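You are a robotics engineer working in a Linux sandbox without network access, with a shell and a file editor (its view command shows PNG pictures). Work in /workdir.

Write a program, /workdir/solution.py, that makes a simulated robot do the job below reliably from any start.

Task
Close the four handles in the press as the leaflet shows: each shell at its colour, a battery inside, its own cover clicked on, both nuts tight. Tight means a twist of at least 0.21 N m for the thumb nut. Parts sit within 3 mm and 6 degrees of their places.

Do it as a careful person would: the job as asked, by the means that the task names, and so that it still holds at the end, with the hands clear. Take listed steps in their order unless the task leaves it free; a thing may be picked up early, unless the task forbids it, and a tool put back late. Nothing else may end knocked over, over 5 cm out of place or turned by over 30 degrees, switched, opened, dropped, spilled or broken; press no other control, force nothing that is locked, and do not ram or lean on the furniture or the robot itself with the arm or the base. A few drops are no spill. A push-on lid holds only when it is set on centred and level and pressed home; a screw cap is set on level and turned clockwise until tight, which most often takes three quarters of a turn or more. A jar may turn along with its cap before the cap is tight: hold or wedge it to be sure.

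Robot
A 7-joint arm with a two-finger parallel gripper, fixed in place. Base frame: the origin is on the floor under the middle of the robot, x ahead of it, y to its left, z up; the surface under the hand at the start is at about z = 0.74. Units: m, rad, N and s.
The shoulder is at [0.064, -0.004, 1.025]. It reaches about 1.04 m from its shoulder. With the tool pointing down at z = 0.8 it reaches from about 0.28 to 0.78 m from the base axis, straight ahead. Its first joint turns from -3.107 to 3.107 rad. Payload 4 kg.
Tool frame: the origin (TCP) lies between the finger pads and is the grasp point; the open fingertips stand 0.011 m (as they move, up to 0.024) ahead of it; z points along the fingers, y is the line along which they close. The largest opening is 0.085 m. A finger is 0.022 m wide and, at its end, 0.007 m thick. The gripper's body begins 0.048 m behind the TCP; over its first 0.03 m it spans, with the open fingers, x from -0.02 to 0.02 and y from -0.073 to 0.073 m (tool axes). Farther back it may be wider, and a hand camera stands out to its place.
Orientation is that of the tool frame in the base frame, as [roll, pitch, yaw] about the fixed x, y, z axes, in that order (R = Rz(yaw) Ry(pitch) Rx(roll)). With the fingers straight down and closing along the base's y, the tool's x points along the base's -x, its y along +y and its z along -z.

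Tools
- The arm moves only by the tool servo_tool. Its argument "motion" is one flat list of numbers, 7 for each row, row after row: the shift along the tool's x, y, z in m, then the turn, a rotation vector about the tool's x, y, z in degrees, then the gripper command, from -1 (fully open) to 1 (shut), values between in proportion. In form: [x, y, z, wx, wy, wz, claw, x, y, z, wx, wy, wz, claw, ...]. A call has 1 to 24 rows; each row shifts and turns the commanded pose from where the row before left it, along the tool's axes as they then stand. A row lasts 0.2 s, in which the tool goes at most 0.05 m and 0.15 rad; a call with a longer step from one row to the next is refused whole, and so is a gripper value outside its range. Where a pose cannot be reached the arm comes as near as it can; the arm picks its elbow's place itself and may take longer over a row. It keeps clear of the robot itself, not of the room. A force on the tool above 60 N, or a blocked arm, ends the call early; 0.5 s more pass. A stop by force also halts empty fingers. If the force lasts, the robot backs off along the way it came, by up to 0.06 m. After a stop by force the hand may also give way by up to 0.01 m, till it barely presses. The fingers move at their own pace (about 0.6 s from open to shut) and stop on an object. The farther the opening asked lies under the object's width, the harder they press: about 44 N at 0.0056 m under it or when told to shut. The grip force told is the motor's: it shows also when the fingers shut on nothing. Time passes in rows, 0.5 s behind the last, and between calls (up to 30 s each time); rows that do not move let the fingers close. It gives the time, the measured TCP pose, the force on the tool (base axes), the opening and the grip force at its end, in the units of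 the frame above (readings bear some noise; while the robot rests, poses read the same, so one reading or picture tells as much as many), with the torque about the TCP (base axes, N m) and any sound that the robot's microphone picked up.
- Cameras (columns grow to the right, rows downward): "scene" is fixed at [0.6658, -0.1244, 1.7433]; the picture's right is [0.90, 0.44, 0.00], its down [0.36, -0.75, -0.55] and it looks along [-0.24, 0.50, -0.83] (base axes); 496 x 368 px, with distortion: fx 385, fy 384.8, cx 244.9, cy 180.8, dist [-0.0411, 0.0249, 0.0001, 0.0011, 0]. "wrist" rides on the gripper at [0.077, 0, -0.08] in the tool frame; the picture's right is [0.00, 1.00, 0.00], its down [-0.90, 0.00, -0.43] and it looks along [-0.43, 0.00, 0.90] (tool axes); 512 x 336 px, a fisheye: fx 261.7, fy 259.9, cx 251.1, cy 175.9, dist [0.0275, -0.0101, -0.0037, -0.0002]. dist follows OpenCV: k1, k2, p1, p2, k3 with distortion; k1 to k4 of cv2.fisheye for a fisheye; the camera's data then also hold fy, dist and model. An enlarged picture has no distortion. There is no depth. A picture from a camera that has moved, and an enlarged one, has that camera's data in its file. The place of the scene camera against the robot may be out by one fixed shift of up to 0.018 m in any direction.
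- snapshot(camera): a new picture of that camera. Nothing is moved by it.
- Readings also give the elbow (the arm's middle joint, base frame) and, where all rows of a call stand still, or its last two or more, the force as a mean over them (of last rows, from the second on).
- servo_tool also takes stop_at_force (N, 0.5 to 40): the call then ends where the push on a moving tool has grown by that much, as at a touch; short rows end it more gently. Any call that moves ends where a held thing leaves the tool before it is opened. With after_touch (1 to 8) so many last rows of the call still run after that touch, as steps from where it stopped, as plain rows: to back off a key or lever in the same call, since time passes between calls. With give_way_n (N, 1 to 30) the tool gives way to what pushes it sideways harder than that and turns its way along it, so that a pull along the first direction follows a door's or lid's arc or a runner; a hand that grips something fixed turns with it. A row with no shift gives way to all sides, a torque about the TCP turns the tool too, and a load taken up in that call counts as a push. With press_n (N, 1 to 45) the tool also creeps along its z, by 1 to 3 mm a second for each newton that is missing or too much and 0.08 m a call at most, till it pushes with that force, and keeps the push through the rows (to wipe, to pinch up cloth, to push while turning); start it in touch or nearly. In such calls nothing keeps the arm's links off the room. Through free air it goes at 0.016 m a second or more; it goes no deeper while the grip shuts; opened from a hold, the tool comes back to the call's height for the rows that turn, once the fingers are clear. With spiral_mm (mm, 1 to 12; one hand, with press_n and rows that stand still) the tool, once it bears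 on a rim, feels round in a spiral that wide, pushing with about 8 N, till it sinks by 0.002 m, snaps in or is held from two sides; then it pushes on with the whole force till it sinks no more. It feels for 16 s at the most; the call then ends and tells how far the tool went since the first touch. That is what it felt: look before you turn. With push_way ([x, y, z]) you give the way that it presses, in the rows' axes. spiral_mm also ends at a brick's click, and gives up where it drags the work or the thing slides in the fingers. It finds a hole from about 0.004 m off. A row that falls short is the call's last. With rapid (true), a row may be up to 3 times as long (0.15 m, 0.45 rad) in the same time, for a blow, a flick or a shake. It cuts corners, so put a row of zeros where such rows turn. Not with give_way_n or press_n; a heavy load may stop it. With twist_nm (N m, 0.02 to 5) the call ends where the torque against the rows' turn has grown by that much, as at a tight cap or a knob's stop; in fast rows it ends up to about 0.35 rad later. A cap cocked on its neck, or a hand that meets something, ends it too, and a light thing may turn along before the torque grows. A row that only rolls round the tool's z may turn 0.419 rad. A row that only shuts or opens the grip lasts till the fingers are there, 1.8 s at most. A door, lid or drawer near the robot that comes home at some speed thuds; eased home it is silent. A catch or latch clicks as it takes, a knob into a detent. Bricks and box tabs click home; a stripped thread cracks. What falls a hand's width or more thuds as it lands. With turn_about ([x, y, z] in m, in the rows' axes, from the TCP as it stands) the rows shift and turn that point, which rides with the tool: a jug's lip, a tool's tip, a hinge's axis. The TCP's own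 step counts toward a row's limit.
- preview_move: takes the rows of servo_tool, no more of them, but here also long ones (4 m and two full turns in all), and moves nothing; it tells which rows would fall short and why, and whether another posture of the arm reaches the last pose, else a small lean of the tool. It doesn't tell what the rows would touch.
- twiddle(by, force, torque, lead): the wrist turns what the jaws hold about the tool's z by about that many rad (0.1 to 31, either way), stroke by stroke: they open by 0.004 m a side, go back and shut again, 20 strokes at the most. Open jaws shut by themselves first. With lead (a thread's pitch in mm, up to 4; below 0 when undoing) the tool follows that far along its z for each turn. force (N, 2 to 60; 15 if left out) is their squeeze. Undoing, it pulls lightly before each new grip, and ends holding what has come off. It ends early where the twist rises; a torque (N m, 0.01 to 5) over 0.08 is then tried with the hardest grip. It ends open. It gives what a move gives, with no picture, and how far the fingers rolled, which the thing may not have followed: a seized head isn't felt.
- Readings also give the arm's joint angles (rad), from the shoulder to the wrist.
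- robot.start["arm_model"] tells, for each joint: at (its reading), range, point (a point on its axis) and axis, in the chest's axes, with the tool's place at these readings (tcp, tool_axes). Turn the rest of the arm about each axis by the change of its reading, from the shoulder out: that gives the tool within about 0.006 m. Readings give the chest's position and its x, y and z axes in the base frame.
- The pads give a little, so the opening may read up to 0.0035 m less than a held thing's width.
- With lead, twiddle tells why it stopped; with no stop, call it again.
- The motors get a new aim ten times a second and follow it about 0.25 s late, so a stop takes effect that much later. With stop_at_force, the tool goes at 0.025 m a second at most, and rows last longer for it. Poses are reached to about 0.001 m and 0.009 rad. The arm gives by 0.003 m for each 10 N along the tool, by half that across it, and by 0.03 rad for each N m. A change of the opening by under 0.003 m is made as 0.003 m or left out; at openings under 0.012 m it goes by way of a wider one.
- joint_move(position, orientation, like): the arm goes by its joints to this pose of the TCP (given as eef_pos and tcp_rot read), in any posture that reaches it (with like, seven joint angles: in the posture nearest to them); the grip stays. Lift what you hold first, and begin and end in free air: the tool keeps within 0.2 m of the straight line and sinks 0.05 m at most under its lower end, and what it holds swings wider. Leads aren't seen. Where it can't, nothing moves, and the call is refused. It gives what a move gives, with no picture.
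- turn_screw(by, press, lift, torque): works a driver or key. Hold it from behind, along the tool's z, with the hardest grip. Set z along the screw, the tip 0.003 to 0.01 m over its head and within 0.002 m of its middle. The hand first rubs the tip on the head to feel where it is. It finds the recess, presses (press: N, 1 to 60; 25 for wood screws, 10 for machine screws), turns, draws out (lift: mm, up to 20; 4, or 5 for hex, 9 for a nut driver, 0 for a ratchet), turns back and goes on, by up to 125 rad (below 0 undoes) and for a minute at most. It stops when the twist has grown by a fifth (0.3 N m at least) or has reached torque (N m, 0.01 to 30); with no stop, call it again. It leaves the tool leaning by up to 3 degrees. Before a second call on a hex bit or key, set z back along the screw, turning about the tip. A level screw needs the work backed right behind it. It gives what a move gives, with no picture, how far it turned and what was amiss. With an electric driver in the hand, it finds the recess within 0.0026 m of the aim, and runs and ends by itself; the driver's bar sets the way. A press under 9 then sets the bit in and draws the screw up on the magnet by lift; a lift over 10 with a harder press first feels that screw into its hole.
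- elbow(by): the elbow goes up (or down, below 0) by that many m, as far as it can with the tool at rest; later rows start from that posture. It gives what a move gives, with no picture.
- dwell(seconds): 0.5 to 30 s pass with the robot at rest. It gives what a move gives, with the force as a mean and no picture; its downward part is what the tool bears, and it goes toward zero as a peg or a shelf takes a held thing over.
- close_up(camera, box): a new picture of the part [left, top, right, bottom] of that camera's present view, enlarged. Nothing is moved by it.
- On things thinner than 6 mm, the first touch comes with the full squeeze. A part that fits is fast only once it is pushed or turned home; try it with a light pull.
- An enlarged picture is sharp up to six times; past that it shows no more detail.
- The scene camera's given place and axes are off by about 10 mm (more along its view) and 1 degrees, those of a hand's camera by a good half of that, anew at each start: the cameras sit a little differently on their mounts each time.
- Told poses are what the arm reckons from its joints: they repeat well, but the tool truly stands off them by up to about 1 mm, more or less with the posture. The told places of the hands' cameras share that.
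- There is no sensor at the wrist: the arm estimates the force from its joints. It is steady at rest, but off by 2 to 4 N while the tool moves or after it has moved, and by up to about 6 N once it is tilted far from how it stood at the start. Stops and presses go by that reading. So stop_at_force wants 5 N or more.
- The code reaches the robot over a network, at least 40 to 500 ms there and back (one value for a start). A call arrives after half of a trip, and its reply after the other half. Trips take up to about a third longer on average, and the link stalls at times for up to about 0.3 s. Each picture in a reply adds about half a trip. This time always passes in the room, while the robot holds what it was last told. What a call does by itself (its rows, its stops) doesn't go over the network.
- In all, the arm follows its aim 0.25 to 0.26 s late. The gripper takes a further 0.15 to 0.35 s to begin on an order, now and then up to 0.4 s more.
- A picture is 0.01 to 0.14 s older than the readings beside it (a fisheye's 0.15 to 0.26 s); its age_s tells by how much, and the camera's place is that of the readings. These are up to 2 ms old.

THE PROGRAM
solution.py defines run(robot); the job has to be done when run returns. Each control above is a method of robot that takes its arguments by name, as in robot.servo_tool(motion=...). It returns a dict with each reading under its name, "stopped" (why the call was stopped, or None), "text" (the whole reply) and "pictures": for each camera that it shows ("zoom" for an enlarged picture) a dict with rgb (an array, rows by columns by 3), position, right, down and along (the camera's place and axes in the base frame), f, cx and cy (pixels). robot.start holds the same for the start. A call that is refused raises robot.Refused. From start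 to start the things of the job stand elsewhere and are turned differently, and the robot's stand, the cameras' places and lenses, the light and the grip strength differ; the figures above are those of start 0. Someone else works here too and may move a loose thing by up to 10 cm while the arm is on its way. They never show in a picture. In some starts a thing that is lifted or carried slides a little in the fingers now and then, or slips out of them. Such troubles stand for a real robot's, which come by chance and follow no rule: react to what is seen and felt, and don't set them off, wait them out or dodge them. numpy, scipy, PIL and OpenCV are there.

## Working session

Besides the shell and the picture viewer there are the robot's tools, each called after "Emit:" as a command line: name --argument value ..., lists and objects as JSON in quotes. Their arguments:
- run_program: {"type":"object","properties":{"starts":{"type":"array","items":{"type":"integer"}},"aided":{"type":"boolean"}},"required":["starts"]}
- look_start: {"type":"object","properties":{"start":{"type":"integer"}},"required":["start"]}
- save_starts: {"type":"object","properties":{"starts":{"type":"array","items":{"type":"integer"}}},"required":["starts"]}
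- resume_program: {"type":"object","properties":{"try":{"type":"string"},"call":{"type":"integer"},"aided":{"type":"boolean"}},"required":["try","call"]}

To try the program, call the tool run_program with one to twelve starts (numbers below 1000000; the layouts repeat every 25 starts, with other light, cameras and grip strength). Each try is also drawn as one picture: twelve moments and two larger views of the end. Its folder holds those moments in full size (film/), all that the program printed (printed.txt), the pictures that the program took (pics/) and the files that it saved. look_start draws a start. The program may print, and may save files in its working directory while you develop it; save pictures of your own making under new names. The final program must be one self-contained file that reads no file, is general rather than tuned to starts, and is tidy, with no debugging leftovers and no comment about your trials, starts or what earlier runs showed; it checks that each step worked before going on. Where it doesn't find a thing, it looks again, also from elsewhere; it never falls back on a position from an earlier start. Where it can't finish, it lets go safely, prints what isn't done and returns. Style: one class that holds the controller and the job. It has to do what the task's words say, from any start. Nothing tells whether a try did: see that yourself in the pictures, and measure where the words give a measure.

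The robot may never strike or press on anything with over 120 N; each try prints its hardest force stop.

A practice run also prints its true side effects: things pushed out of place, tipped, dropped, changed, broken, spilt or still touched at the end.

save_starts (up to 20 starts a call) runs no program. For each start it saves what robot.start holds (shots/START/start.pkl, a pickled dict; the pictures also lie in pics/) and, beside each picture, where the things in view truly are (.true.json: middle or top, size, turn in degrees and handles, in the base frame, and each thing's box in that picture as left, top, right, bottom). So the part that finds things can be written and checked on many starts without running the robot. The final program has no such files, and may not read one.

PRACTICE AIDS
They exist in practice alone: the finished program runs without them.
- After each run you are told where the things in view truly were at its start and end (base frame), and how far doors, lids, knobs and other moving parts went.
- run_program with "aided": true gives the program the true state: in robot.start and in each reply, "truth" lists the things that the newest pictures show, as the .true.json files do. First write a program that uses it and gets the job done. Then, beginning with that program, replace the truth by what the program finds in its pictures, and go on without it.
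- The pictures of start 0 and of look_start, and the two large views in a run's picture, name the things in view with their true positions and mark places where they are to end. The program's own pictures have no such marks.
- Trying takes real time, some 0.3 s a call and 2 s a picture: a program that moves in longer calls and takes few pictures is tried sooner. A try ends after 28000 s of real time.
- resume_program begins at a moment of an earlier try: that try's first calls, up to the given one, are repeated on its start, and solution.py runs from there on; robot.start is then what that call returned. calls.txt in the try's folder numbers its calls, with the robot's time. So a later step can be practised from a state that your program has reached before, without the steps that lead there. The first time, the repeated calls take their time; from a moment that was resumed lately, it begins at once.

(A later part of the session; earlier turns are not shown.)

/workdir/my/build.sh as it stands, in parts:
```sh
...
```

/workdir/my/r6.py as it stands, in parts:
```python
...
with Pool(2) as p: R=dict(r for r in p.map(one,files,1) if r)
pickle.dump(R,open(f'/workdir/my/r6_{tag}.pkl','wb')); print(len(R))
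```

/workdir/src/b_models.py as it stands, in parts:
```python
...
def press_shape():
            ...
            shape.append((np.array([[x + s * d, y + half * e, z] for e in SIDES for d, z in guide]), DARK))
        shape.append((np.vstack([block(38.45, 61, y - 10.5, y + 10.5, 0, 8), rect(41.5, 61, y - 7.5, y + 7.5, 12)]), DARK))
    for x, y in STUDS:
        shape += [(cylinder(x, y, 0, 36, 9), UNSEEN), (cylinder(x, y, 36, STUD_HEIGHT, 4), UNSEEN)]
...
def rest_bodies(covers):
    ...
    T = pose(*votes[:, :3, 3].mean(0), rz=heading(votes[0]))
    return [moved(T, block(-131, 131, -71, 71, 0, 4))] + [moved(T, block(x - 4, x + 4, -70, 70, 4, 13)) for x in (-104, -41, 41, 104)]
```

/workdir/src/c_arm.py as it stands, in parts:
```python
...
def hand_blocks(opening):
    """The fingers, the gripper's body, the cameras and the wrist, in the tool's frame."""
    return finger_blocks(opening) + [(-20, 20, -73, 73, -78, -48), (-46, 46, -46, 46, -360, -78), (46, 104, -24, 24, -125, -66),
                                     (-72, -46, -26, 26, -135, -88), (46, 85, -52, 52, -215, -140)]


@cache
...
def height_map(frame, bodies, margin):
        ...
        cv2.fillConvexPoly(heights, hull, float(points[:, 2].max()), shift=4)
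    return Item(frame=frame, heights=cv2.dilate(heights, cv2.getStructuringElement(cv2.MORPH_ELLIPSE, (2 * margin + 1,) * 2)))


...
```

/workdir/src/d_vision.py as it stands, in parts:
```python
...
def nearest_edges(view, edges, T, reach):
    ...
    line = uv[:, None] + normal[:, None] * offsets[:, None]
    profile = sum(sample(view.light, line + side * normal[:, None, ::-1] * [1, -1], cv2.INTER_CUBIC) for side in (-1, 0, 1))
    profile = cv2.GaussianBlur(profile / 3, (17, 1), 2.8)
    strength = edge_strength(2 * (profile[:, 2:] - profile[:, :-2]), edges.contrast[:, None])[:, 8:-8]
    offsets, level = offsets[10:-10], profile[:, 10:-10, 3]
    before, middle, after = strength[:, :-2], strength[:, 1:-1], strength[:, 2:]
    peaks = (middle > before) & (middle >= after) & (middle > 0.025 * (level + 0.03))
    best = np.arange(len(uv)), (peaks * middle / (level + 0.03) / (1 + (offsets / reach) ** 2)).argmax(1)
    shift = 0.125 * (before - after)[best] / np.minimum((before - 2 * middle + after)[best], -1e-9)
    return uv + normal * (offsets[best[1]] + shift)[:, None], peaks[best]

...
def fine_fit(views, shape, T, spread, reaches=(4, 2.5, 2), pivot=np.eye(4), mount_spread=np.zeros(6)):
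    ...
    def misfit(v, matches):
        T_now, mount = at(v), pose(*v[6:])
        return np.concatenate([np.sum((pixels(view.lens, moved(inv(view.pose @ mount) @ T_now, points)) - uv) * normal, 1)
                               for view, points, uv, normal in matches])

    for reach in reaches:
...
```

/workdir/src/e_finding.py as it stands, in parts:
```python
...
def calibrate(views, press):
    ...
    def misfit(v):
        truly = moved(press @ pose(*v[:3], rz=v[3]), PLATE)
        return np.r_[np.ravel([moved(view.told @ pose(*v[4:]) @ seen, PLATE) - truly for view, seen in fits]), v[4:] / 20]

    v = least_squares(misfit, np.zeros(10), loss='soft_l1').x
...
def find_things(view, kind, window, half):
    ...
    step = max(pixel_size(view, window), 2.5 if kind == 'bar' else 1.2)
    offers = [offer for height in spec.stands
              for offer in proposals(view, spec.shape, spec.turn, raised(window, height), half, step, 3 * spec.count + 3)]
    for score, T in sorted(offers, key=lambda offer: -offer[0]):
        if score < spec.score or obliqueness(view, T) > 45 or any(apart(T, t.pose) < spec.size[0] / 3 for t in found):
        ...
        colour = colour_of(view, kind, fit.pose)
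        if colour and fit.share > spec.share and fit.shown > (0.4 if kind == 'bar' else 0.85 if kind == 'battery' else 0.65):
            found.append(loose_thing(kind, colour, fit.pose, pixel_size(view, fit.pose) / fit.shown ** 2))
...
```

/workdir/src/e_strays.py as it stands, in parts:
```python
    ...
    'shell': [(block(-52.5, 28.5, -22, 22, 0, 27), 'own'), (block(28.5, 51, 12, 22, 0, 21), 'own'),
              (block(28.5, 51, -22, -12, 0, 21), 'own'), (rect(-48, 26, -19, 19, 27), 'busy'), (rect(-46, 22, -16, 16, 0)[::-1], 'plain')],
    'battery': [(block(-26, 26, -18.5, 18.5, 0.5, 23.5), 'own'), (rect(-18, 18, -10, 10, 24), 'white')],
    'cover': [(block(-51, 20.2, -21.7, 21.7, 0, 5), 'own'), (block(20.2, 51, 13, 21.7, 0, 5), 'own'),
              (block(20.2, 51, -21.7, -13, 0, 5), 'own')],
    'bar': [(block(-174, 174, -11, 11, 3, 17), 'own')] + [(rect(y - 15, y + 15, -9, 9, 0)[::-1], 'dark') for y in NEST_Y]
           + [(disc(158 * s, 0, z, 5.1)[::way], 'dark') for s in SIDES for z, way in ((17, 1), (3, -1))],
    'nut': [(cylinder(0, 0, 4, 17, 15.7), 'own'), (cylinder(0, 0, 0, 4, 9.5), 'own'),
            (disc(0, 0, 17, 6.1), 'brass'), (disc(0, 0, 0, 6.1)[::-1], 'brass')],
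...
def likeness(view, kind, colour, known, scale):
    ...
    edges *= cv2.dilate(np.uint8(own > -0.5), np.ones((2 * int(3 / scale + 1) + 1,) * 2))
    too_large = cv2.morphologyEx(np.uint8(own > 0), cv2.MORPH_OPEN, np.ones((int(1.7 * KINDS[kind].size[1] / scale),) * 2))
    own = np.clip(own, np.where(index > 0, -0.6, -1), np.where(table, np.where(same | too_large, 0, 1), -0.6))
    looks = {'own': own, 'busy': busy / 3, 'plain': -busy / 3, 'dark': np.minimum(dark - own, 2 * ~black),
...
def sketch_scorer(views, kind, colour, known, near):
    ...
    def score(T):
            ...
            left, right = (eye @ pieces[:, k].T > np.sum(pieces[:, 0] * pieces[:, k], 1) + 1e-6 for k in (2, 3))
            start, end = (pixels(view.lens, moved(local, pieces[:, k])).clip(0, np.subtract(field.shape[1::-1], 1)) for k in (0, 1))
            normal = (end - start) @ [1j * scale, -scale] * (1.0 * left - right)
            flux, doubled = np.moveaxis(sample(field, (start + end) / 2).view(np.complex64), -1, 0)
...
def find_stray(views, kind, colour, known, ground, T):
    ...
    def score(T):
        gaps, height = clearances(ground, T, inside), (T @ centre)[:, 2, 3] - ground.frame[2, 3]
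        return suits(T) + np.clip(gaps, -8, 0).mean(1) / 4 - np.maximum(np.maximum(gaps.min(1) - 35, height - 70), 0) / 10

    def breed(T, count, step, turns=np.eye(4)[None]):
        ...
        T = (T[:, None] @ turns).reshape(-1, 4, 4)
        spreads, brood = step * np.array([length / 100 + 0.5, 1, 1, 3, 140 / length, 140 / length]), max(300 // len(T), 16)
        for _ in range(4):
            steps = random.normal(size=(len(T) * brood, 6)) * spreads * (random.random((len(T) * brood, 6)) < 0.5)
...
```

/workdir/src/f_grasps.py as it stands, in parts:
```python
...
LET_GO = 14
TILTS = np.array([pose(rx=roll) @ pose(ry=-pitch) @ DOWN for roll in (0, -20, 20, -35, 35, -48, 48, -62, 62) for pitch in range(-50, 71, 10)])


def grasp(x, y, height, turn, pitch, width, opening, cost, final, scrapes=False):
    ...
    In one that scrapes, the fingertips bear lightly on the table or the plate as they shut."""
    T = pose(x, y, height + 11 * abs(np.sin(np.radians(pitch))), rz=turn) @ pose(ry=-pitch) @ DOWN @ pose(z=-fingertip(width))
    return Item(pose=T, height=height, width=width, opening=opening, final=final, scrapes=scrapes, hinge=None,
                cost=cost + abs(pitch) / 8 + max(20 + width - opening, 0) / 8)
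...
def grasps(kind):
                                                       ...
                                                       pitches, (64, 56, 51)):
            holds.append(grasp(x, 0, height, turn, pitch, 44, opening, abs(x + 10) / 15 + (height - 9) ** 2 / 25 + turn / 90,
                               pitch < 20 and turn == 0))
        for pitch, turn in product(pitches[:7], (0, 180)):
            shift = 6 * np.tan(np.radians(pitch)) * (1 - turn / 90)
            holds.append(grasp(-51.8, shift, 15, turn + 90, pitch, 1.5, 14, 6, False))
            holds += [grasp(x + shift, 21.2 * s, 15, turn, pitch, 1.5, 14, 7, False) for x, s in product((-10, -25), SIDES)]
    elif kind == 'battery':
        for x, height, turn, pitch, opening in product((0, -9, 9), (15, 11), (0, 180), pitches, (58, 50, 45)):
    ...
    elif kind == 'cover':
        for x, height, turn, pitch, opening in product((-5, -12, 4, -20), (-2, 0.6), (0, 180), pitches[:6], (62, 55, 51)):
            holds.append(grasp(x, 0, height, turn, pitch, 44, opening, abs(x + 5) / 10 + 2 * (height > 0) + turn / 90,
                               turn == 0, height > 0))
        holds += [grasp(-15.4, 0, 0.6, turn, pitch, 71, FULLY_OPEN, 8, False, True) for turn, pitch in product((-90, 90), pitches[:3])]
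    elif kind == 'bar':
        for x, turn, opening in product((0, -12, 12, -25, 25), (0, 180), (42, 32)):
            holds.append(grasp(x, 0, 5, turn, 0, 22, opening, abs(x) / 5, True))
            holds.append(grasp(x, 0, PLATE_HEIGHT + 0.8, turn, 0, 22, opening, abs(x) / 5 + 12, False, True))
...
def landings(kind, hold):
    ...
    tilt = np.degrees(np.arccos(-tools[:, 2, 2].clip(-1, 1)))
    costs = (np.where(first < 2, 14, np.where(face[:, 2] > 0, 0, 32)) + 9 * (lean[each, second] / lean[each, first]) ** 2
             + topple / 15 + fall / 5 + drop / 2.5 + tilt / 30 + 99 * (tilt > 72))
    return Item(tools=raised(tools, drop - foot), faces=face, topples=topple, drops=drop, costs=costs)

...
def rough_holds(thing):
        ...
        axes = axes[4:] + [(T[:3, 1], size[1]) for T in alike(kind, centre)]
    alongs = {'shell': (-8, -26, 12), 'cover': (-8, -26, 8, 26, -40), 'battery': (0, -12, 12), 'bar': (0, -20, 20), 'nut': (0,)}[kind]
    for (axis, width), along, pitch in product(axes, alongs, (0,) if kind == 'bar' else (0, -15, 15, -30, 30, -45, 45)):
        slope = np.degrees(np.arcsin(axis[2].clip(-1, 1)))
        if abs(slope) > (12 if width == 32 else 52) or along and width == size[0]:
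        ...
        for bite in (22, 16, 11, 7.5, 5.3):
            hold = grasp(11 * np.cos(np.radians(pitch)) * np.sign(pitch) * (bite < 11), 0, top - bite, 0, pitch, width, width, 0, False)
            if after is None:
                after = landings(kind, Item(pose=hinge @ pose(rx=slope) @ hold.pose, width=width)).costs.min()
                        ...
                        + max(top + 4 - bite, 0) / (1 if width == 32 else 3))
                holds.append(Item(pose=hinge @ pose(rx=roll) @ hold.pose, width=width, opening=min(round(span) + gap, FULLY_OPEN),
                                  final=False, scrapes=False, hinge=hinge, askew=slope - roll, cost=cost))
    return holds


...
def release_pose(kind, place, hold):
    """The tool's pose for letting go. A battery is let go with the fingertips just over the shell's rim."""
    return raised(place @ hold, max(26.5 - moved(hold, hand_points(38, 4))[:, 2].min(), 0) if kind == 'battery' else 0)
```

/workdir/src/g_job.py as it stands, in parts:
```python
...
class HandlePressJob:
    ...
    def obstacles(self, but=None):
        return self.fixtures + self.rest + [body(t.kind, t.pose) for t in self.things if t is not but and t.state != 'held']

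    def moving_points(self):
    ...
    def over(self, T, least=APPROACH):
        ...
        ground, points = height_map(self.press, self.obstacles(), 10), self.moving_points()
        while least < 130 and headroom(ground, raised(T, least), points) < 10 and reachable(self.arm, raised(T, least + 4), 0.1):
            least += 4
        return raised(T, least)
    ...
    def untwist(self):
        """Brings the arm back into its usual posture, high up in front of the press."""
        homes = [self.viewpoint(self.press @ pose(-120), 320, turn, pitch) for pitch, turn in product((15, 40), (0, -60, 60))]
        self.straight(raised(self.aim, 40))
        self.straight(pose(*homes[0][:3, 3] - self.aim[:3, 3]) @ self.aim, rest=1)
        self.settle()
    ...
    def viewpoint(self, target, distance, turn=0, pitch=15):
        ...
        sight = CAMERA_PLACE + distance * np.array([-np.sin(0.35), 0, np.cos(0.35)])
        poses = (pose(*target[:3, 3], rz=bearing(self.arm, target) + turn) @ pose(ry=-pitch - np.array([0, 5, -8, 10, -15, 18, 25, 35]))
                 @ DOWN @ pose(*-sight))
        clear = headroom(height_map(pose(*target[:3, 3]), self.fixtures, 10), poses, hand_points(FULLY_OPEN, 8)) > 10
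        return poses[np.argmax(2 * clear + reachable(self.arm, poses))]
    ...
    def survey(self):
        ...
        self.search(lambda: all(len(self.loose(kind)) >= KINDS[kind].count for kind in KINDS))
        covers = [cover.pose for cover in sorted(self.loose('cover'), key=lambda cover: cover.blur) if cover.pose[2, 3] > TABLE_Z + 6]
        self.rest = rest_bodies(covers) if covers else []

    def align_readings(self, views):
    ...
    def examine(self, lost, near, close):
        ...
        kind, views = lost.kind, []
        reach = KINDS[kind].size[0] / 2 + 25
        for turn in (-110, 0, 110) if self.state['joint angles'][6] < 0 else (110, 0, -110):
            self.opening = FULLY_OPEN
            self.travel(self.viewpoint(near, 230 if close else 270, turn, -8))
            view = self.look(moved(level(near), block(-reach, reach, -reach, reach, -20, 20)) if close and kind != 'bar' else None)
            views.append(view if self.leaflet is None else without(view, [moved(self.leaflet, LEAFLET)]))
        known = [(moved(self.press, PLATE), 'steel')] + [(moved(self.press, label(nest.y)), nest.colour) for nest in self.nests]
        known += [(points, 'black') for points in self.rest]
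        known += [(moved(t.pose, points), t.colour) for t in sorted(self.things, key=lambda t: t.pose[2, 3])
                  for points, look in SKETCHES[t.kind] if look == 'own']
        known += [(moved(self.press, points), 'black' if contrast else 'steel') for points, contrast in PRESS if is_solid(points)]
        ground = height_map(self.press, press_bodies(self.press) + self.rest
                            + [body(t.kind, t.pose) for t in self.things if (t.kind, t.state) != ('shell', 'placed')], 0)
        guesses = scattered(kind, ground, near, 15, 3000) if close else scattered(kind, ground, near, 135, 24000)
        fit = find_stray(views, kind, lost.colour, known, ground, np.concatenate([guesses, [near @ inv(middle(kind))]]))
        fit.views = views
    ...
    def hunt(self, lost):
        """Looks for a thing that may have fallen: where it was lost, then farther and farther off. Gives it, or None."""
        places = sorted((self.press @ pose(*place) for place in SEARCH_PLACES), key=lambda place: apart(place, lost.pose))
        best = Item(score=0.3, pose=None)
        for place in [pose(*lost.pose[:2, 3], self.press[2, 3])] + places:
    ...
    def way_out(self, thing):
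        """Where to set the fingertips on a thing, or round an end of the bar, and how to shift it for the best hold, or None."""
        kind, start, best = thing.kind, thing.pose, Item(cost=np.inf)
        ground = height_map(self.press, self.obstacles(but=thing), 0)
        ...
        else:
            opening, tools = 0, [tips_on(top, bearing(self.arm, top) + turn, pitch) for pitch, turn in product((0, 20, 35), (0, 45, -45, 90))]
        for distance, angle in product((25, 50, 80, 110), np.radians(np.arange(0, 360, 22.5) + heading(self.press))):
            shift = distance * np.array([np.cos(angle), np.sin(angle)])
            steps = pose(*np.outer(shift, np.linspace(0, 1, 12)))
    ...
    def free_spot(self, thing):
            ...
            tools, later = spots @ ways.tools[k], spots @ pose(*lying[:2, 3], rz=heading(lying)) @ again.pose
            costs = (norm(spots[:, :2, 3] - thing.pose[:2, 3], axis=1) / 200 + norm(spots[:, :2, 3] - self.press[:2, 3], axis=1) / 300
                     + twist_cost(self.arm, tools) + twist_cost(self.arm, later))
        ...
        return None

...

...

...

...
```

```bash
cd /workdir && cp -r src my/src_before_tidy && cd my && cat > /tmp/tidy.py <<'EOF'
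import sys; sys.path.insert(0,'/workdir/my')
from ed import *
edit('b_models.py',
("""        shape.append((np.vstack([block(38.45, 61, y - 10.5, y + 10.5, 0, 8), rect(41.5, 61, y - 7.5, y + 7.5, 12)]), DARK))
""","""        key = np.vstack([block(38.45, 61, y - 10.5, y + 10.5, 0, 8), rect(41.5, 61, y - 7.5, y + 7.5, 12)])
        shape.append((key, DARK))
"""),
("""    return [moved(T, block(-131, 131, -71, 71, 0, 4))] + [moved(T, block(x - 4, x + 4, -70, 70, 4, 13)) for x in (-104, -41, 41, 104)]
""","""    rails = [block(x - 4, x + 4, -70, 70, 4, 13) for x in (-104, -41, 41, 104)]
    return [moved(T, points) for points in [block(-131, 131, -71, 71, 0, 4)] + rails]
"""))
edit('c_arm.py',
("""    return finger_blocks(opening) + [(-20, 20, -73, 73, -78, -48), (-46, 46, -46, 46, -360, -78), (46, 104, -24, 24, -125, -66),
                                     (-72, -46, -26, 26, -135, -88), (46, 85, -52, 52, -215, -140)]
""","""    return finger_blocks(opening) + [(-20, 20, -73, 73, -78, -48), (-46, 46, -46, 46, -360, -78),
                                     (46, 104, -24, 24, -125, -66), (-72, -46, -26, 26, -135, -88),
                                     (46, 85, -52, 52, -215, -140)]
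"""),
("""    return Item(frame=frame, heights=cv2.dilate(heights, cv2.getStructuringElement(cv2.MORPH_ELLIPSE, (2 * margin + 1,) * 2)))
""","""    brush = cv2.getStructuringElement(cv2.MORPH_ELLIPSE, (2 * margin + 1,) * 2)
    return Item(frame=frame, heights=cv2.dilate(heights, brush))
"""))
edit('d_vision.py',
("""    profile = sum(sample(view.light, line + side * normal[:, None, ::-1] * [1, -1], cv2.INTER_CUBIC) for side in (-1, 0, 1))
""","""    sideways = normal[:, None, ::-1] * [1, -1]
    profile = sum(sample(view.light, line + side * sideways, cv2.INTER_CUBIC) for side in (-1, 0, 1))
"""),
("""        return np.concatenate([np.sum((pixels(view.lens, moved(inv(view.pose @ mount) @ T_now, points)) - uv) * normal, 1)
                               for view, points, uv, normal in matches])
""","""        offsets = [(pixels(view.lens, moved(inv(view.pose @ mount) @ T_now, points)) - uv) * normal
                   for view, points, uv, normal in matches]
        return np.vstack(offsets).sum(1)
"""),
("""    before, middle, after = strength[:, :-2], strength[:, 1:-1], strength[:, 2:]
    peaks = (middle > before) & (middle >= after) & (middle > 0.025 * (level + 0.03))
    best = np.arange(len(uv)), (peaks * middle / (level + 0.03) / (1 + (offsets / reach) ** 2)).argmax(1)
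    shift = 0.125 * (before - after)[best] / np.minimum((before - 2 * middle + after)[best], -1e-9)
""","""    before, here, after = strength[:, :-2], strength[:, 1:-1], strength[:, 2:]
    peaks = (here > before) & (here >= after) & (here > 0.025 * (brightness + 0.03))
    best = np.arange(len(uv)), (peaks * here / (brightness + 0.03) / (1 + (offsets / reach) ** 2)).argmax(1)
    shift = 0.125 * (before - after)[best] / np.minimum((before - 2 * here + after)[best], -1e-9)
"""),
("    offsets, level = offsets[10:-10], profile[:, 10:-10, 3]","    offsets, brightness = offsets[10:-10], profile[:, 10:-10, 3]"))
edit('e_finding.py',
("""        return np.r_[np.ravel([moved(view.told @ pose(*v[4:]) @ seen, PLATE) - truly for view, seen in fits]), v[4:] / 20]
""","""        errors = [moved(view.told @ pose(*v[4:]) @ seen, PLATE) - truly for view, seen in fits]
        return np.r_[np.ravel(errors), v[4:] / 20]
"""),
("""    offers = [offer for height in spec.stands
              for offer in proposals(view, spec.shape, spec.turn, raised(window, height), half, step, 3 * spec.count + 3)]
""","""    count, least_shown = 3 * spec.count + 3, {'bar': 0.4, 'battery': 0.85}.get(kind, 0.65)
    offers = [offer for height in spec.stands
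              for offer in proposals(view, spec.shape, spec.turn, raised(window, height), half, step, count)]
"""),
("fit.shown > (0.4 if kind == 'bar' else 0.85 if kind == 'battery' else 0.65):","fit.shown > least_shown:"),
("""    \"\"\"The pose of the leaflet, which stands behind the press, and whether it was made out.\"\"\"""",
 """    \"\"\"The pose of the leaflet, which stands behind the press, or None if it isn't made out.\"\"\""""))
edit('e_strays.py',
("""              (block(28.5, 51, -22, -12, 0, 21), 'own'), (rect(-48, 26, -19, 19, 27), 'busy'), (rect(-46, 22, -16, 16, 0)[::-1], 'plain')],
""","""              (block(28.5, 51, -22, -12, 0, 21), 'own'), (rect(-48, 26, -19, 19, 27), 'busy'),
              (rect(-46, 22, -16, 16, 0)[::-1], 'plain')],
"""),
("""    'bar': [(block(-174, 174, -11, 11, 3, 17), 'own')] + [(rect(y - 15, y + 15, -9, 9, 0)[::-1], 'dark') for y in NEST_Y]
           + [(disc(158 * s, 0, z, 5.1)[::way], 'dark') for s in SIDES for z, way in ((17, 1), (3, -1))],
""","""    'bar': [(block(-174, 174, -11, 11, 3, 17), 'own'),
            *[(rect(y - 15, y + 15, -9, 9, 0)[::-1], 'dark') for y in NEST_Y],
            *[(disc(158 * s, 0, z, 5.1)[::way], 'dark') for s in SIDES for z, way in ((17, 1), (3, -1))]],
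"""),
("""    too_large = cv2.morphologyEx(np.uint8(own > 0), cv2.MORPH_OPEN, np.ones((int(1.7 * KINDS[kind].size[1] / scale),) * 2))
""","""    oversize = np.ones((int(1.7 * KINDS[kind].size[1] / scale),) * 2)
    too_large = cv2.morphologyEx(np.uint8(own > 0), cv2.MORPH_OPEN, oversize)
"""),
("""            start, end = (pixels(view.lens, moved(local, pieces[:, k])).clip(0, np.subtract(field.shape[1::-1], 1)) for k in (0, 1))
""","""            limit = np.subtract(field.shape[1::-1], 1)
            start, end = (pixels(view.lens, moved(local, pieces[:, k])).clip(0, limit) for k in (0, 1))
"""),
("""        return suits(T) + np.clip(gaps, -8, 0).mean(1) / 4 - np.maximum(np.maximum(gaps.min(1) - 35, height - 70), 0) / 10
""","""        afloat = np.maximum(np.maximum(gaps.min(1) - 35, height - 70), 0)
        return suits(T) + np.clip(gaps, -8, 0).mean(1) / 4 - afloat / 10
"""),
("""        spreads, brood = step * np.array([length / 100 + 0.5, 1, 1, 3, 140 / length, 140 / length]), max(300 // len(T), 16)
""","""        spreads = step * np.array([length / 100 + 0.5, 1, 1, 3, 140 / length, 140 / length])
        brood = max(300 // len(T), 16)
"""))
edit('f_grasps.py',
("""TILTS = np.array([pose(rx=roll) @ pose(ry=-pitch) @ DOWN for roll in (0, -20, 20, -35, 35, -48, 48, -62, 62) for pitch in range(-50, 71, 10)])
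""","""TILTS = np.array([pose(rx=roll) @ pose(ry=-pitch) @ DOWN
                  for roll in (0, -20, 20, -35, 35, -48, 48, -62, 62) for pitch in range(-50, 71, 10)])
"""),
("""    T = pose(x, y, height + 11 * abs(np.sin(np.radians(pitch))), rz=turn) @ pose(ry=-pitch) @ DOWN @ pose(z=-fingertip(width))
""","""    tips = pose(x, y, height + 11 * abs(np.sin(np.radians(pitch))), rz=turn)
    T = tips @ pose(ry=-pitch) @ DOWN @ pose(z=-fingertip(width))
"""),
("""            holds.append(grasp(x, 0, height, turn, pitch, 44, opening, abs(x + 10) / 15 + (height - 9) ** 2 / 25 + turn / 90,
                               pitch < 20 and turn == 0))
""","""            cost = abs(x + 10) / 15 + (height - 9) ** 2 / 25 + turn / 90
            holds.append(grasp(x, 0, height, turn, pitch, 44, opening, cost, pitch < 20 and turn == 0))
"""),
("""            holds += [grasp(x + shift, 21.2 * s, 15, turn, pitch, 1.5, 14, 7, False) for x, s in product((-10, -25), SIDES)]
""","""            for x, s in product((-10, -25), SIDES):
                holds.append(grasp(x + shift, 21.2 * s, 15, turn, pitch, 1.5, 14, 7, False))
"""),
("""        for x, height, turn, pitch, opening in product((-5, -12, 4, -20), (-2, 0.6), (0, 180), pitches[:6], (62, 55, 51)):
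            holds.append(grasp(x, 0, height, turn, pitch, 44, opening, abs(x + 5) / 10 + 2 * (height > 0) + turn / 90,
                               turn == 0, height > 0))
        holds += [grasp(-15.4, 0, 0.6, turn, pitch, 71, FULLY_OPEN, 8, False, True) for turn, pitch in product((-90, 90), pitches[:3])]
""","""        for x, height, turn, pitch, opening in product((-5, -12, 4, -20), (-2, 0.6), (0, 180),
                                                       pitches[:6], (62, 55, 51)):
            cost = abs(x + 5) / 10 + 2 * (height > 0) + turn / 90
            holds.append(grasp(x, 0, height, turn, pitch, 44, opening, cost, turn == 0, height > 0))
        for turn, pitch in product((-90, 90), pitches[:3]):
            holds.append(grasp(-15.4, 0, 0.6, turn, pitch, 71, FULLY_OPEN, 8, False, True))
"""),
("""    costs = (np.where(first < 2, 14, np.where(face[:, 2] > 0, 0, 32)) + 9 * (lean[each, second] / lean[each, first]) ** 2
             + topple / 15 + fall / 5 + drop / 2.5 + tilt / 30 + 99 * (tilt > 72))
""","""    unsure = (lean[each, second] / lean[each, first]) ** 2
    costs = (np.where(first < 2, 14, np.where(face[:, 2] > 0, 0, 32)) + 9 * unsure
             + topple / 15 + fall / 5 + drop / 2.5 + tilt / 30 + 99 * (tilt > 72))
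"""),
("""    alongs = {'shell': (-8, -26, 12), 'cover': (-8, -26, 8, 26, -40), 'battery': (0, -12, 12), 'bar': (0, -20, 20), 'nut': (0,)}[kind]
""","""    alongs = {'shell': (-8, -26, 12), 'cover': (-8, -26, 8, 26, -40), 'battery': (0, -12, 12),
              'bar': (0, -20, 20), 'nut': (0,)}[kind]
"""),
("""            hold = grasp(11 * np.cos(np.radians(pitch)) * np.sign(pitch) * (bite < 11), 0, top - bite, 0, pitch, width, width, 0, False)
""","""            aside = 11 * np.cos(np.radians(pitch)) * np.sign(pitch) * (bite < 11)
            hold = grasp(aside, 0, top - bite, 0, pitch, width, width, 0, False)
"""),
("""                holds.append(Item(pose=hinge @ pose(rx=roll) @ hold.pose, width=width, opening=min(round(span) + gap, FULLY_OPEN),
                                  final=False, scrapes=False, hinge=hinge, askew=slope - roll, cost=cost))
""","""                holds.append(Item(pose=hinge @ pose(rx=roll) @ hold.pose, width=width,
                                  opening=min(round(span) + gap, FULLY_OPEN), final=False, scrapes=False,
                                  hinge=hinge, askew=slope - roll, cost=cost))
"""),
("""    return raised(place @ hold, max(26.5 - moved(hold, hand_points(38, 4))[:, 2].min(), 0) if kind == 'battery' else 0)
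""","""    return raised(place @ hold, max(26.5 - moved(hold, hand_points(38, 4))[:, 2].min(), 0) if kind == 'battery' else 0)
"""))
edit('g_job.py',
("""        return self.fixtures + self.rest + [body(t.kind, t.pose) for t in self.things if t is not but and t.state != 'held']
""","""        things = [t for t in self.things if t is not but and t.state != 'held']
        return self.fixtures + self.rest + [body(t.kind, t.pose) for t in things]
"""),
("""        while least < 130 and headroom(ground, raised(T, least), points) < 10 and reachable(self.arm, raised(T, least + 4), 0.1):
""","""        while (least < 130 and headroom(ground, raised(T, least), points) < 10
               and reachable(self.arm, raised(T, least + 4), 0.1)):
"""),
("""        homes = [self.viewpoint(self.press @ pose(-120), 320, turn, pitch) for pitch, turn in product((15, 40), (0, -60, 60))]
""","""        homes = [self.viewpoint(self.press @ pose(-120), 320, turn, pitch)
                 for pitch, turn in product((15, 40), (0, -60, 60))]
"""),
("""        poses = (pose(*target[:3, 3], rz=bearing(self.arm, target) + turn) @ pose(ry=-pitch - np.array([0, 5, -8, 10, -15, 18, 25, 35]))
                 @ DOWN @ pose(*-sight))
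""","""        pitches = pitch + np.array([0, 5, -8, 10, -15, 18, 25, 35])
        poses = pose(*target[:3, 3], rz=bearing(self.arm, target) + turn) @ pose(ry=-pitches) @ DOWN @ pose(*-sight)
"""),
("""        covers = [cover.pose for cover in sorted(self.loose('cover'), key=lambda cover: cover.blur) if cover.pose[2, 3] > TABLE_Z + 6]
        self.rest = rest_bodies(covers) if covers else []
""","""        covers = sorted(self.loose('cover'), key=lambda cover: cover.blur)
        resting = [cover.pose for cover in covers if cover.pose[2, 3] > TABLE_Z + 6]
        self.rest = rest_bodies(resting) if resting else []
"""),
("""        reach = KINDS[kind].size[0] / 2 + 25
""","""        reach = KINDS[kind].size[0] / 2 + 25
        around = moved(level(near), block(-reach, reach, -reach, reach, -20, 20))
"""),
("""            view = self.look(moved(level(near), block(-reach, reach, -reach, reach, -20, 20)) if close and kind != 'bar' else None)
""","""            view = self.look(around if close and kind != 'bar' else None)
"""),
("""        known = [(moved(self.press, PLATE), 'steel')] + [(moved(self.press, label(nest.y)), nest.colour) for nest in self.nests]
""","""        known = [(moved(self.press, PLATE), 'steel')]
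        known += [(moved(self.press, label(nest.y)), nest.colour) for nest in self.nests]
"""),
("""        known += [(moved(self.press, points), 'black' if contrast else 'steel') for points, contrast in PRESS if is_solid(points)]
        ground = height_map(self.press, press_bodies(self.press) + self.rest
                            + [body(t.kind, t.pose) for t in self.things if (t.kind, t.state) != ('shell', 'placed')], 0)
""","""        known += [(moved(self.press, points), 'black' if contrast else 'steel')
                  for points, contrast in PRESS if is_solid(points)]
        others = [body(t.kind, t.pose) for t in self.things if (t.kind, t.state) != ('shell', 'placed')]
        ground = height_map(self.press, press_bodies(self.press) + self.rest + others, 0)
"""),
("""        \"\"\"Looks for a thing that may have fallen: where it was lost, then farther and farther off. Gives it, or None.\"\"\"
        places = sorted((self.press @ pose(*place) for place in SEARCH_PLACES), key=lambda place: apart(place, lost.pose))
""","""        \"\"\"Looks for a thing that may have fallen: where it was lost, then ever farther off. Gives it, or None.\"\"\"
        places = sorted((self.press @ pose(*place) for place in SEARCH_PLACES), key=lambda T: apart(T, lost.pose))
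"""),
("""        \"\"\"Where to set the fingertips on a thing, or round an end of the bar, and how to shift it for the best hold, or None.\"\"\"
""","""        \"\"\"Where to set the fingertips on a thing, or round the bar, and how to shift it for the best hold, or None.\"\"\"
"""),
("""            opening, tools = 0, [tips_on(top, bearing(self.arm, top) + turn, pitch) for pitch, turn in product((0, 20, 35), (0, 45, -45, 90))]
""","""            opening, tools = 0, [tips_on(top, bearing(self.arm, top) + turn, pitch)
                                 for pitch, turn in product((0, 20, 35), (0, 45, -45, 90))]
"""),
("""            costs = (norm(spots[:, :2, 3] - thing.pose[:2, 3], axis=1) / 200 + norm(spots[:, :2, 3] - self.press[:2, 3], axis=1) / 300
""","""            costs = (norm(spots[:, :2, 3] - thing.pose[:2, 3], axis=1) / 200
                     + norm(spots[:, :2, 3] - self.press[:2, 3], axis=1) / 300
"""),
("""            for margin, overhang in ((30, -25), (20, 0), (12, 0), (8, 10), (5, 20), (3, 30))[2 * (ways.topples[k] < 5):]:
""","""            rooms = (30, -25), (20, 0), (12, 0), (8, 10), (5, 20), (3, 30)
            for margin, overhang in rooms[2:] if ways.topples[k] < 5 else rooms:
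"""),
("""                        return Item(tool=tools[n], lying=spots[n] @ lying, drop=ways.drops[k], gentle=ways.costs[k] < 3.5)
""","""                        return Item(tool=tools[n], lying=spots[n] @ lying, drop=ways.drops[k],
                                    gentle=ways.costs[k] < 3.5)
"""),
("""        spot = self.free_spot(thing) or Item(tool=thing.pose @ inv(thing.in_hand), lying=thing.pose, drop=0, gentle=False)
""","""        where_it_lay = Item(tool=thing.pose @ inv(thing.in_hand), lying=thing.pose, drop=0, gentle=False)
        spot = self.free_spot(thing) or where_it_lay
"""),
("""        entry, slack = {'shell': (38, 2.5), 'battery': (18, 2.5), 'cover': (12, 4.5), 'bar': (25, 3), 'nut': (4, 2.5)}[kind]
""","""        entry = {'shell': 38, 'battery': 18, 'cover': 12, 'bar': 25, 'nut': 4}[kind]
        slack = {'cover': 4.5, 'bar': 3}.get(kind, 2.5)
"""),
("""            if self.twisted() or not reachable(self.arm, T, 0.15) or not hand_clears(posts, raised(T, 1.5), hold, hold.width + 6):
""","""            fits = reachable(self.arm, T, 0.15) and hand_clears(posts, raised(T, 1.5), hold, hold.width + 6)
            if self.twisted() or not fits:
"""),
("""        spread = np.array({'bar': (0, 1, 1.5, 0, 1, 0.5), 'nut': (0.15, 0.15, 1.5, 0, 0, 0)}.get(kind, (1.5, 1, 1.5, 1, 2, 1.5)))
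""","""        spreads = {'bar': (0, 1, 1.5, 0, 1, 0.5), 'nut': (0.15, 0.15, 1.5, 0, 0, 0)}
        spread = np.array(spreads.get(kind, (1.5, 1, 1.5, 1, 2, 1.5)))
"""),
("""        play, height, turn = {'battery': (5, 2.5, 6), 'cover': (2.8, 4, 6), 'bar': (2.8, 4, 1.3)}.get(thing.kind, (2.8, 2.5, 6))
""","""        limits = {'shell': (2.8, 2.5, 6), 'battery': (5, 2.5, 6), 'cover': (2.8, 4, 6), 'bar': (2.8, 4, 1.3)}
        play, height, turn = limits[thing.kind]
"""),
("""        \"\"\"Looks for the thing that was lost and tells whether it was found. If it has fallen into its place, it stays there.\"\"\"
""","""        \"\"\"Tells whether the thing that was lost is found again. If it has fallen into its place, it stays there.\"\"\"
"""))
EOF
python3 /tmp/tidy.py && cd .. && awk 'length($0)>120 {print FILENAME":"FNR": "length($0)": "$0}' src/*.py
```

```text
src/g_job.py:812: 139:             print(f'Stopped, as {trouble}. Not done:', ', '.join(f'{self.missing(kind)} x {kind}' for kind in KINDS if self.missing(kind)))
```

```bash
cd /workdir && cat > /tmp/tidy2.py <<'EOF'
import sys; sys.path.insert(0,'/workdir/my')
from ed import *
between('g_job.py',"    def run(self):","\n\ndef run(robot):",'''    def retighten(self):
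        """Tries both nuts once more, as tightening one may have eased the other."""
        for nut in [thing for thing in self.things if thing.kind == 'nut' and thing.state == 'placed']:
            nut.state = 'loose'
            if not self.tighten(nut, level(nut.pose)):
                raise RuntimeError('a nut was not seen to bear on the bar')
            nut.state = 'placed'

    def run(self):
        try:
            self.survey()
            for kind in KINDS:
                self.fit_all(kind)
            self.retighten()
            print('Done: four handles are closed and clamped, and both nuts are tight.')
        except Exception as trouble:
            left = ', '.join(f'{self.missing(kind)} x {kind}' for kind in KINDS if self.missing(kind))
            print(f'Stopped: {trouble}. Not done: {left}.')
            if self.held:
                self.set_aside(doubtful=False)
        if self.press is not None:
            self.opening = FULLY_OPEN
            self.travel(self.viewpoint(self.press @ pose(-120), 300))
''')
edit('g_job.py',
("""    def fit_all(self, kind):
""","""    def fit_all(self, kind):
        \"\"\"Puts all things of a kind in their places, the easiest first.\"\"\"
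"""))
EOF
python3 /tmp/tidy2.py; my/build.sh final; cat > /tmp/unused.py <<'EOF'
import ast, collections, builtins, symtable
src=open('/workdir/solution.py').read(); t=ast.parse(src)
loads=collections.Counter()
for n in ast.walk(t):
    if isinstance(n,ast.Name) and isinstance(n.ctx,ast.Load): loads[n.id]+=1
    if isinstance(n,ast.Attribute) and isinstance(n.ctx,ast.Load): loads['.'+n.attr]+=1
top=set()
for n in t.body:
    if isinstance(n,(ast.FunctionDef,ast.ClassDef)): top.add(n.name)
    if isinstance(n,ast.Assign):
        for x in ast.walk(n):
            if isinstance(x,ast.Name) and isinstance(x.ctx,ast.Store): top.add(x.id)
    if isinstance(n,(ast.Import,ast.ImportFrom)):
        for a in n.names: top.add(a.asname or a.name)
print('unused top',[x for x in top if not loads[x]])
for n in t.body:
    if isinstance(n,ast.ClassDef):
        print('unused methods',[m.name for m in n.body if isinstance(m,ast.FunctionDef) and not loads['.'+m.name]])
# unused locals / args
for f in ast.walk(t):
    if isinstance(f,ast.FunctionDef):
        st={x.id for x in ast.walk(f) if isinstance(x,ast.Name) and isinstance(x.ctx,ast.Store)}|{a.arg for a in f.args.args}
        ld={x.id for x in ast.walk(f) if isinstance(x,ast.Name) and isinstance(x.ctx,ast.Load)}
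        u=st-ld-{'_','self'}
        if u: print(f.name,'unused',u)
        sh=(st&top)
        if sh: print(f.name,'shadows',sh)
# undefined globals
def walk(s):
    for sym in s.get_symbols():
        if sym.is_global() and sym.is_referenced() and sym.get_name() not in top and not hasattr(builtins,sym.get_name()): print('undefined',s.get_name(),sym.get_name())
    for c in s.get_children(): walk(c)
walk(symtable.symtable(src,'s','exec'))
kw=collections.Counter(k.arg for n in ast.walk(t) if isinstance(n,ast.Call) and getattr(n.func,'id','')=='Item' for k in n.keywords if k.arg)
print('unused fields',[k for k in kw if not loads['.'+k]])
print('unused attrs',{n.attr for n in ast.walk(t) if isinstance(n,ast.Attribute) and isinstance(n.ctx,ast.Store) and not loads['.'+n.attr]})
EOF
python3 /tmp/unused.py; grep -n '#' solution.py | grep -v -- '------' ; awk 'length($0)>120' solution.py; grep -n -B3 -A1 -- '^# ------' solution.py | grep -c '^[0-9]*-$'; tail -12 solution.py
```

```text
1912 solution.py
unused top ['run']
unused methods ['__init__']
pose shadows {'z', 'y'}
rect shadows {'z'}
disc shadows {'y', 'z'}
cylinder shadows {'y'}
label shadows {'y'}
press_shape shadows {'z', 'y', 's'}
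shell_shape shadows {'s'}
cover_shape shadows {'z', 'y', 's'}
bar_shape shadows {'s'}
body shadows {'y'}
rest_bodies shadows {'y'}
finger_blocks shadows {'z', 'y', 's'}
waypoints shadows {'way', 's'}
pixels shadows {'z', 'y'}
proposals shadows {'y'}
patch shadows {'z'}
read_labels shadows {'y'}
colour_of shadows {'y', 's'}
shows_underside shadows {'y'}
scattered shadows {'pitch', 'roll'}
grasp shadows {'y', 'pitch'}
grasps shadows {'pitch', 'y', 's'}
tips_on shadows {'pitch'}
rough_holds shadows {'pitch', 'roll'}
at shadows {'s'}
untwist shadows {'pitch'}
clear_way shadows {'way'}
viewpoint shadows {'pitch'}
survey shadows {'y', 'pitch'}
take_note shadows {'y'}
place_for shadows {'y'}
way_out shadows {'pitch', 's'}
free_spot shadows {'y'}
take shadows {'z'}
drag_out shadows {'way'}
turn_nut shadows {'roll'}
unused fields []
unused attrs set()
103:# A shape is a list of convex parts, each with the contrast that its outline shows.
169:# size: length, width, height. turn: the turn after which it looks the same. stands: the heights over the table
170:# at which it is looked for. score, share: how well its outline must match.
734:# A sketch is a list of convex parts, each with how it looks. A flat part shows from one side only.
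25
        except Exception as trouble:
            left = ', '.join(f'{self.missing(kind)} x {kind}' for kind in KINDS if self.missing(kind))
            print(f'Stopped: {trouble}. Not done: {left}.')
            if self.held:
                self.set_aside(doubtful=False)
        if self.press is not None:
            self.opening = FULLY_OPEN
            self.travel(self.viewpoint(self.press @ pose(-120), 300))


def run(robot):
    HandlePressJob(robot).run()
```

Emit:
run_program --starts '[150,159]'

```text
start 150: the program ran to its end; ended at 1179 s after 425 calls; force stops 0; side effects: none; picture: runs/031_start150/film.png
truly, at the start (base frame, m): pink handle shell middle [0.37, 0.768, 0.754], turned 104.0 degrees; battery pack middle [0.279, 0.455, 0.752], turned 18.0 degrees; green handle shell middle [0.215, 0.639, 0.754], turned 34.0 degrees; battery pack middle [0.332, 0.409, 0.752], turned 53.0 degrees; yellow handle shell middle [0.226, 0.834, 0.754], turned 105.0 degrees; battery pack middle [0.402, 0.368, 0.752], turned -133.0 degrees; blue handle shell middle [0.126, 0.551, 0.754], turned -88.0 degrees; battery pack middle [0.465, 0.281, 0.752], turned 61.0 degrees; clamp bar middle [0.276, 0.317, 0.748], turned -46.0 degrees; pink handle cover middle [0.58, 0.158, 0.756], turned 45.0 degrees; green handle cover middle [0.683, 0.26, 0.756], turned 45.0 degrees; yellow handle cover middle [0.527, 0.212, 0.756], turned 45.0 degrees; blue handle cover middle [0.629, 0.314, 0.756], turned 45.0 degrees; thumb nut middle [0.115, 0.748, 0.748], turned -132.0 degrees; thumb nut middle [0.88, 0.256, 0.748], turned 2.0 degrees; cover rest middle [0.606, 0.237, 0.746], turned -45.0 degrees
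truly, at the end (base frame, m): pink handle shell middle [0.38, 0.558, 0.767], turned 45.0 degrees; green handle shell middle [0.43, 0.509, 0.767], turned 45.0 degrees; yellow handle shell middle [0.48, 0.459, 0.767], turned 45.0 degrees; blue handle shell middle [0.529, 0.41, 0.767], turned 45.0 degrees; clamp bar middle [0.446, 0.476, 0.796], turned -45.0 degrees; pink handle cover middle [0.379, 0.557, 0.784], turned 45.0 degrees; green handle cover middle [0.429, 0.508, 0.784], turned 45.0 degrees; yellow handle cover middle [0.479, 0.458, 0.784], turned 45.0 degrees; blue handle cover middle [0.528, 0.409, 0.784], turned 45.0 degrees; thumb nut middle [0.334, 0.586, 0.813], turned -153.0 degrees; thumb nut middle [0.558, 0.363, 0.813], turned 8.0 degrees; cover rest middle [0.606, 0.237, 0.746], turned -45.0 degrees; leaflet middle [0.668, 0.625, 0.873], turned -38.0 degrees
Done: four handles are closed and clamped, and both nuts are tight.

start 159: the program ran to its end; ended at 1626 s after 593 calls; force stops 0; side effects: none; picture: runs/031_start159/film.png
truly, at the start (base frame, m): pink handle shell middle [0.222, 0.622, 0.754], turned -135.0 degrees; battery pack middle [0.211, 0.467, 0.752], turned 46.0 degrees; green handle shell middle [0.118, 0.563, 0.754], turned 107.0 degrees; battery pack middle [0.265, 0.397, 0.752], turned 38.0 degrees; yellow handle shell middle [0.262, 0.822, 0.754], turned -155.0 degrees; battery pack middle [0.492, 0.533, 0.752], turned 131.0 degrees; blue handle shell middle [0.074, 0.697, 0.754], turned 28.0 degrees; battery pack middle [0.338, 0.329, 0.752], turned -41.0 degrees; clamp bar middle [0.267, 0.291, 0.748], turned -44.0 degrees; pink handle cover middle [0.524, 0.207, 0.756], turned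 43.0 degrees; green handle cover middle [0.629, 0.306, 0.756], turned 43.0 degrees; yellow handle cover middle [0.472, 0.263, 0.756], turned 43.0 degrees; blue handle cover middle [0.577, 0.361, 0.756], turned 43.0 degrees; thumb nut middle [0.16, 0.86, 0.748], turned 15.0 degrees; thumb nut middle [0.721, 0.225, 0.748], turned -147.0 degrees
truly, at the end (base frame, m): pink handle shell middle [0.31, 0.558, 0.767], turned 45.0 degrees; green handle shell middle [0.359, 0.509, 0.767], turned 45.0 degrees; yellow handle shell middle [0.409, 0.459, 0.767], turned 45.0 degrees; blue handle shell middle [0.458, 0.408, 0.767], turned 45.0 degrees; clamp bar middle [0.375, 0.473, 0.796], turned -45.0 degrees; pink handle cover middle [0.309, 0.557, 0.784], turned 45.0 degrees; green handle cover middle [0.358, 0.508, 0.784], turned 45.0 degrees; yellow handle cover middle [0.408, 0.458, 0.784], turned 45.0 degrees; blue handle cover middle [0.457, 0.408, 0.784], turned 45.0 degrees; thumb nut middle [0.264, 0.586, 0.813], turned 62.0 degrees; thumb nut middle [0.487, 0.363, 0.813], turned -137.0 degrees; cover rest middle [0.551, 0.285, 0.746], turned -47.0 degrees; leaflet middle [0.595, 0.661, 0.873], turned -53.0 degrees
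Done: four handles are closed and clamped, and both nuts are tight.
```

```bash
cd /workdir && ls runs/031_start159 | head; head -5 runs/031_start159/calls.txt; grep -n -i -E 'left|thud|fell' runs/031_start159/calls.txt | cut -c1-200 | head -30; wc runs/031_start159/calls.txt
```

```text
calls.txt
film
film.png
pics
printed.txt
solution.py
1 6.1 s joint_move
2 7.0 s servo_tool
3 7.3 s snapshot
4 10.8 s servo_tool
5 11.0 s snapshot
  587  2348 13219 runs/031_start159/calls.txt
```

View /workdir/runs/031_start159/film.png

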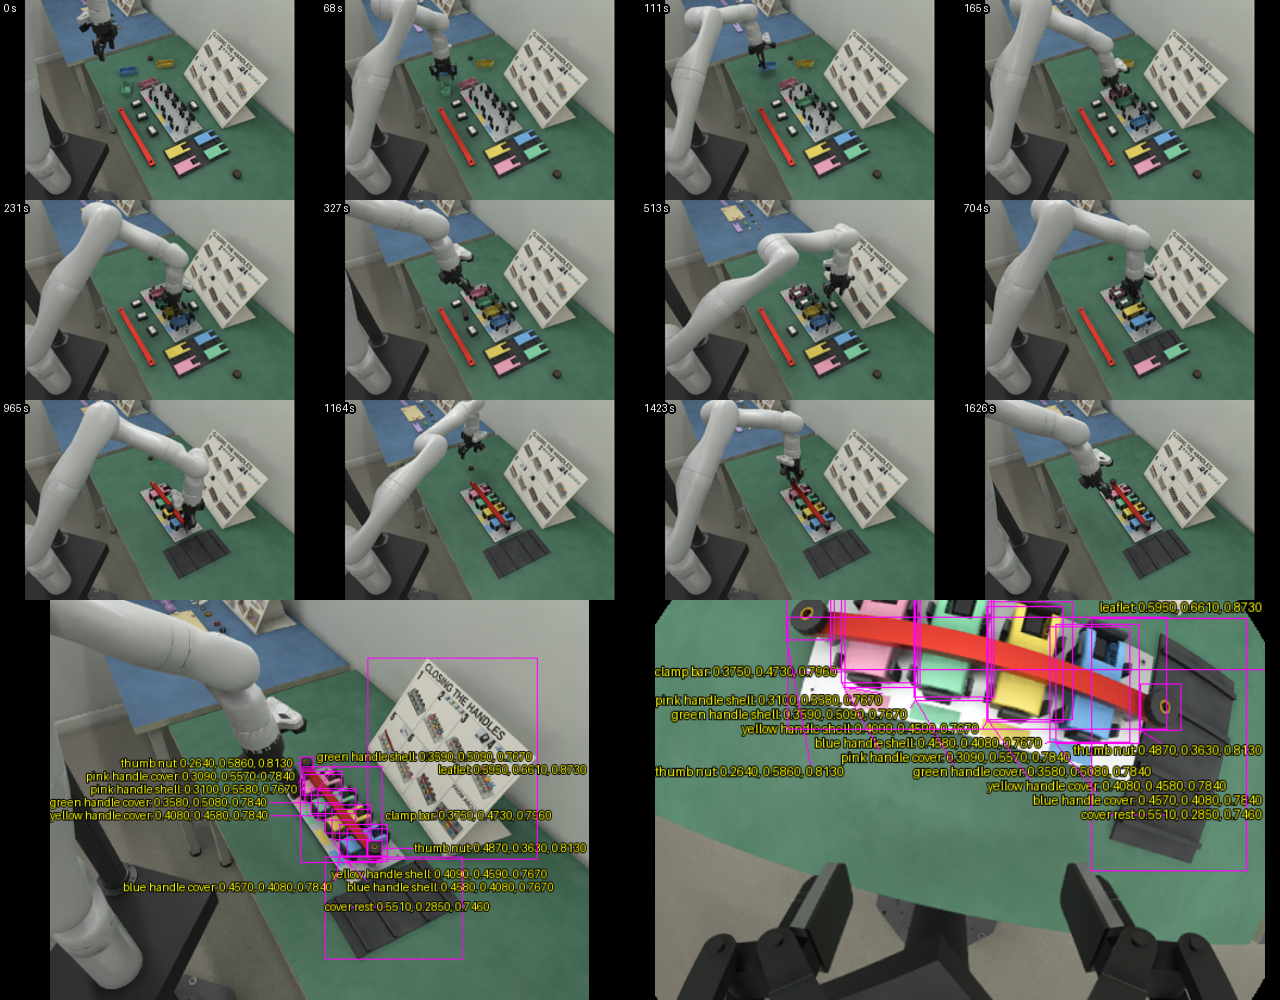

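```bash
cd /workdir && cp solution.py my/final_v1.py && my/build.sh
```

```text
2056 solution.py
```

Emit:
run_program --starts '[159]'

```text
start 159: the program ran to its end; ended at 1366 s after 444 calls; force stops 0; side effects: none; picture: runs/032_start159/film.png
truly, at the start (base frame, m): pink handle shell middle [0.222, 0.622, 0.754], turned -135.0 degrees; battery pack middle [0.211, 0.467, 0.752], turned 46.0 degrees; green handle shell middle [0.118, 0.563, 0.754], turned 107.0 degrees; battery pack middle [0.265, 0.397, 0.752], turned 38.0 degrees; yellow handle shell middle [0.262, 0.822, 0.754], turned -155.0 degrees; battery pack middle [0.492, 0.533, 0.752], turned 131.0 degrees; blue handle shell middle [0.074, 0.697, 0.754], turned 28.0 degrees; battery pack middle [0.338, 0.329, 0.752], turned -41.0 degrees; clamp bar middle [0.267, 0.291, 0.748], turned -44.0 degrees; pink handle cover middle [0.524, 0.207, 0.756], turned 43.0 degrees; green handle cover middle [0.629, 0.306, 0.756], turned 43.0 degrees; yellow handle cover middle [0.472, 0.263, 0.756], turned 43.0 degrees; blue handle cover middle [0.577, 0.361, 0.756], turned 43.0 degrees; thumb nut middle [0.16, 0.86, 0.748], turned 15.0 degrees; thumb nut middle [0.721, 0.225, 0.748], turned -147.0 degrees
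truly, at the end (base frame, m): pink handle shell middle [0.309, 0.557, 0.767], turned 45.0 degrees; green handle shell middle [0.359, 0.509, 0.767], turned 45.0 degrees; yellow handle shell middle [0.409, 0.459, 0.767], turned 45.0 degrees; blue handle shell middle [0.457, 0.408, 0.767], turned 45.0 degrees; clamp bar middle [0.376, 0.474, 0.796], turned -45.0 degrees; pink handle cover middle [0.308, 0.556, 0.784], turned 45.0 degrees; green handle cover middle [0.358, 0.508, 0.784], turned 45.0 degrees; yellow handle cover middle [0.408, 0.458, 0.784], turned 45.0 degrees; blue handle cover middle [0.456, 0.408, 0.784], turned 45.0 degrees; thumb nut middle [0.264, 0.586, 0.813], turned -7.0 degrees; thumb nut middle [0.487, 0.363, 0.813], turned -133.0 degrees; cover rest middle [0.551, 0.285, 0.746], turned -47.0 degrees; leaflet middle [0.595, 0.661, 0.873], turned -53.0 degrees
Done: four handles are closed and clamped, and both nuts are tight.
```

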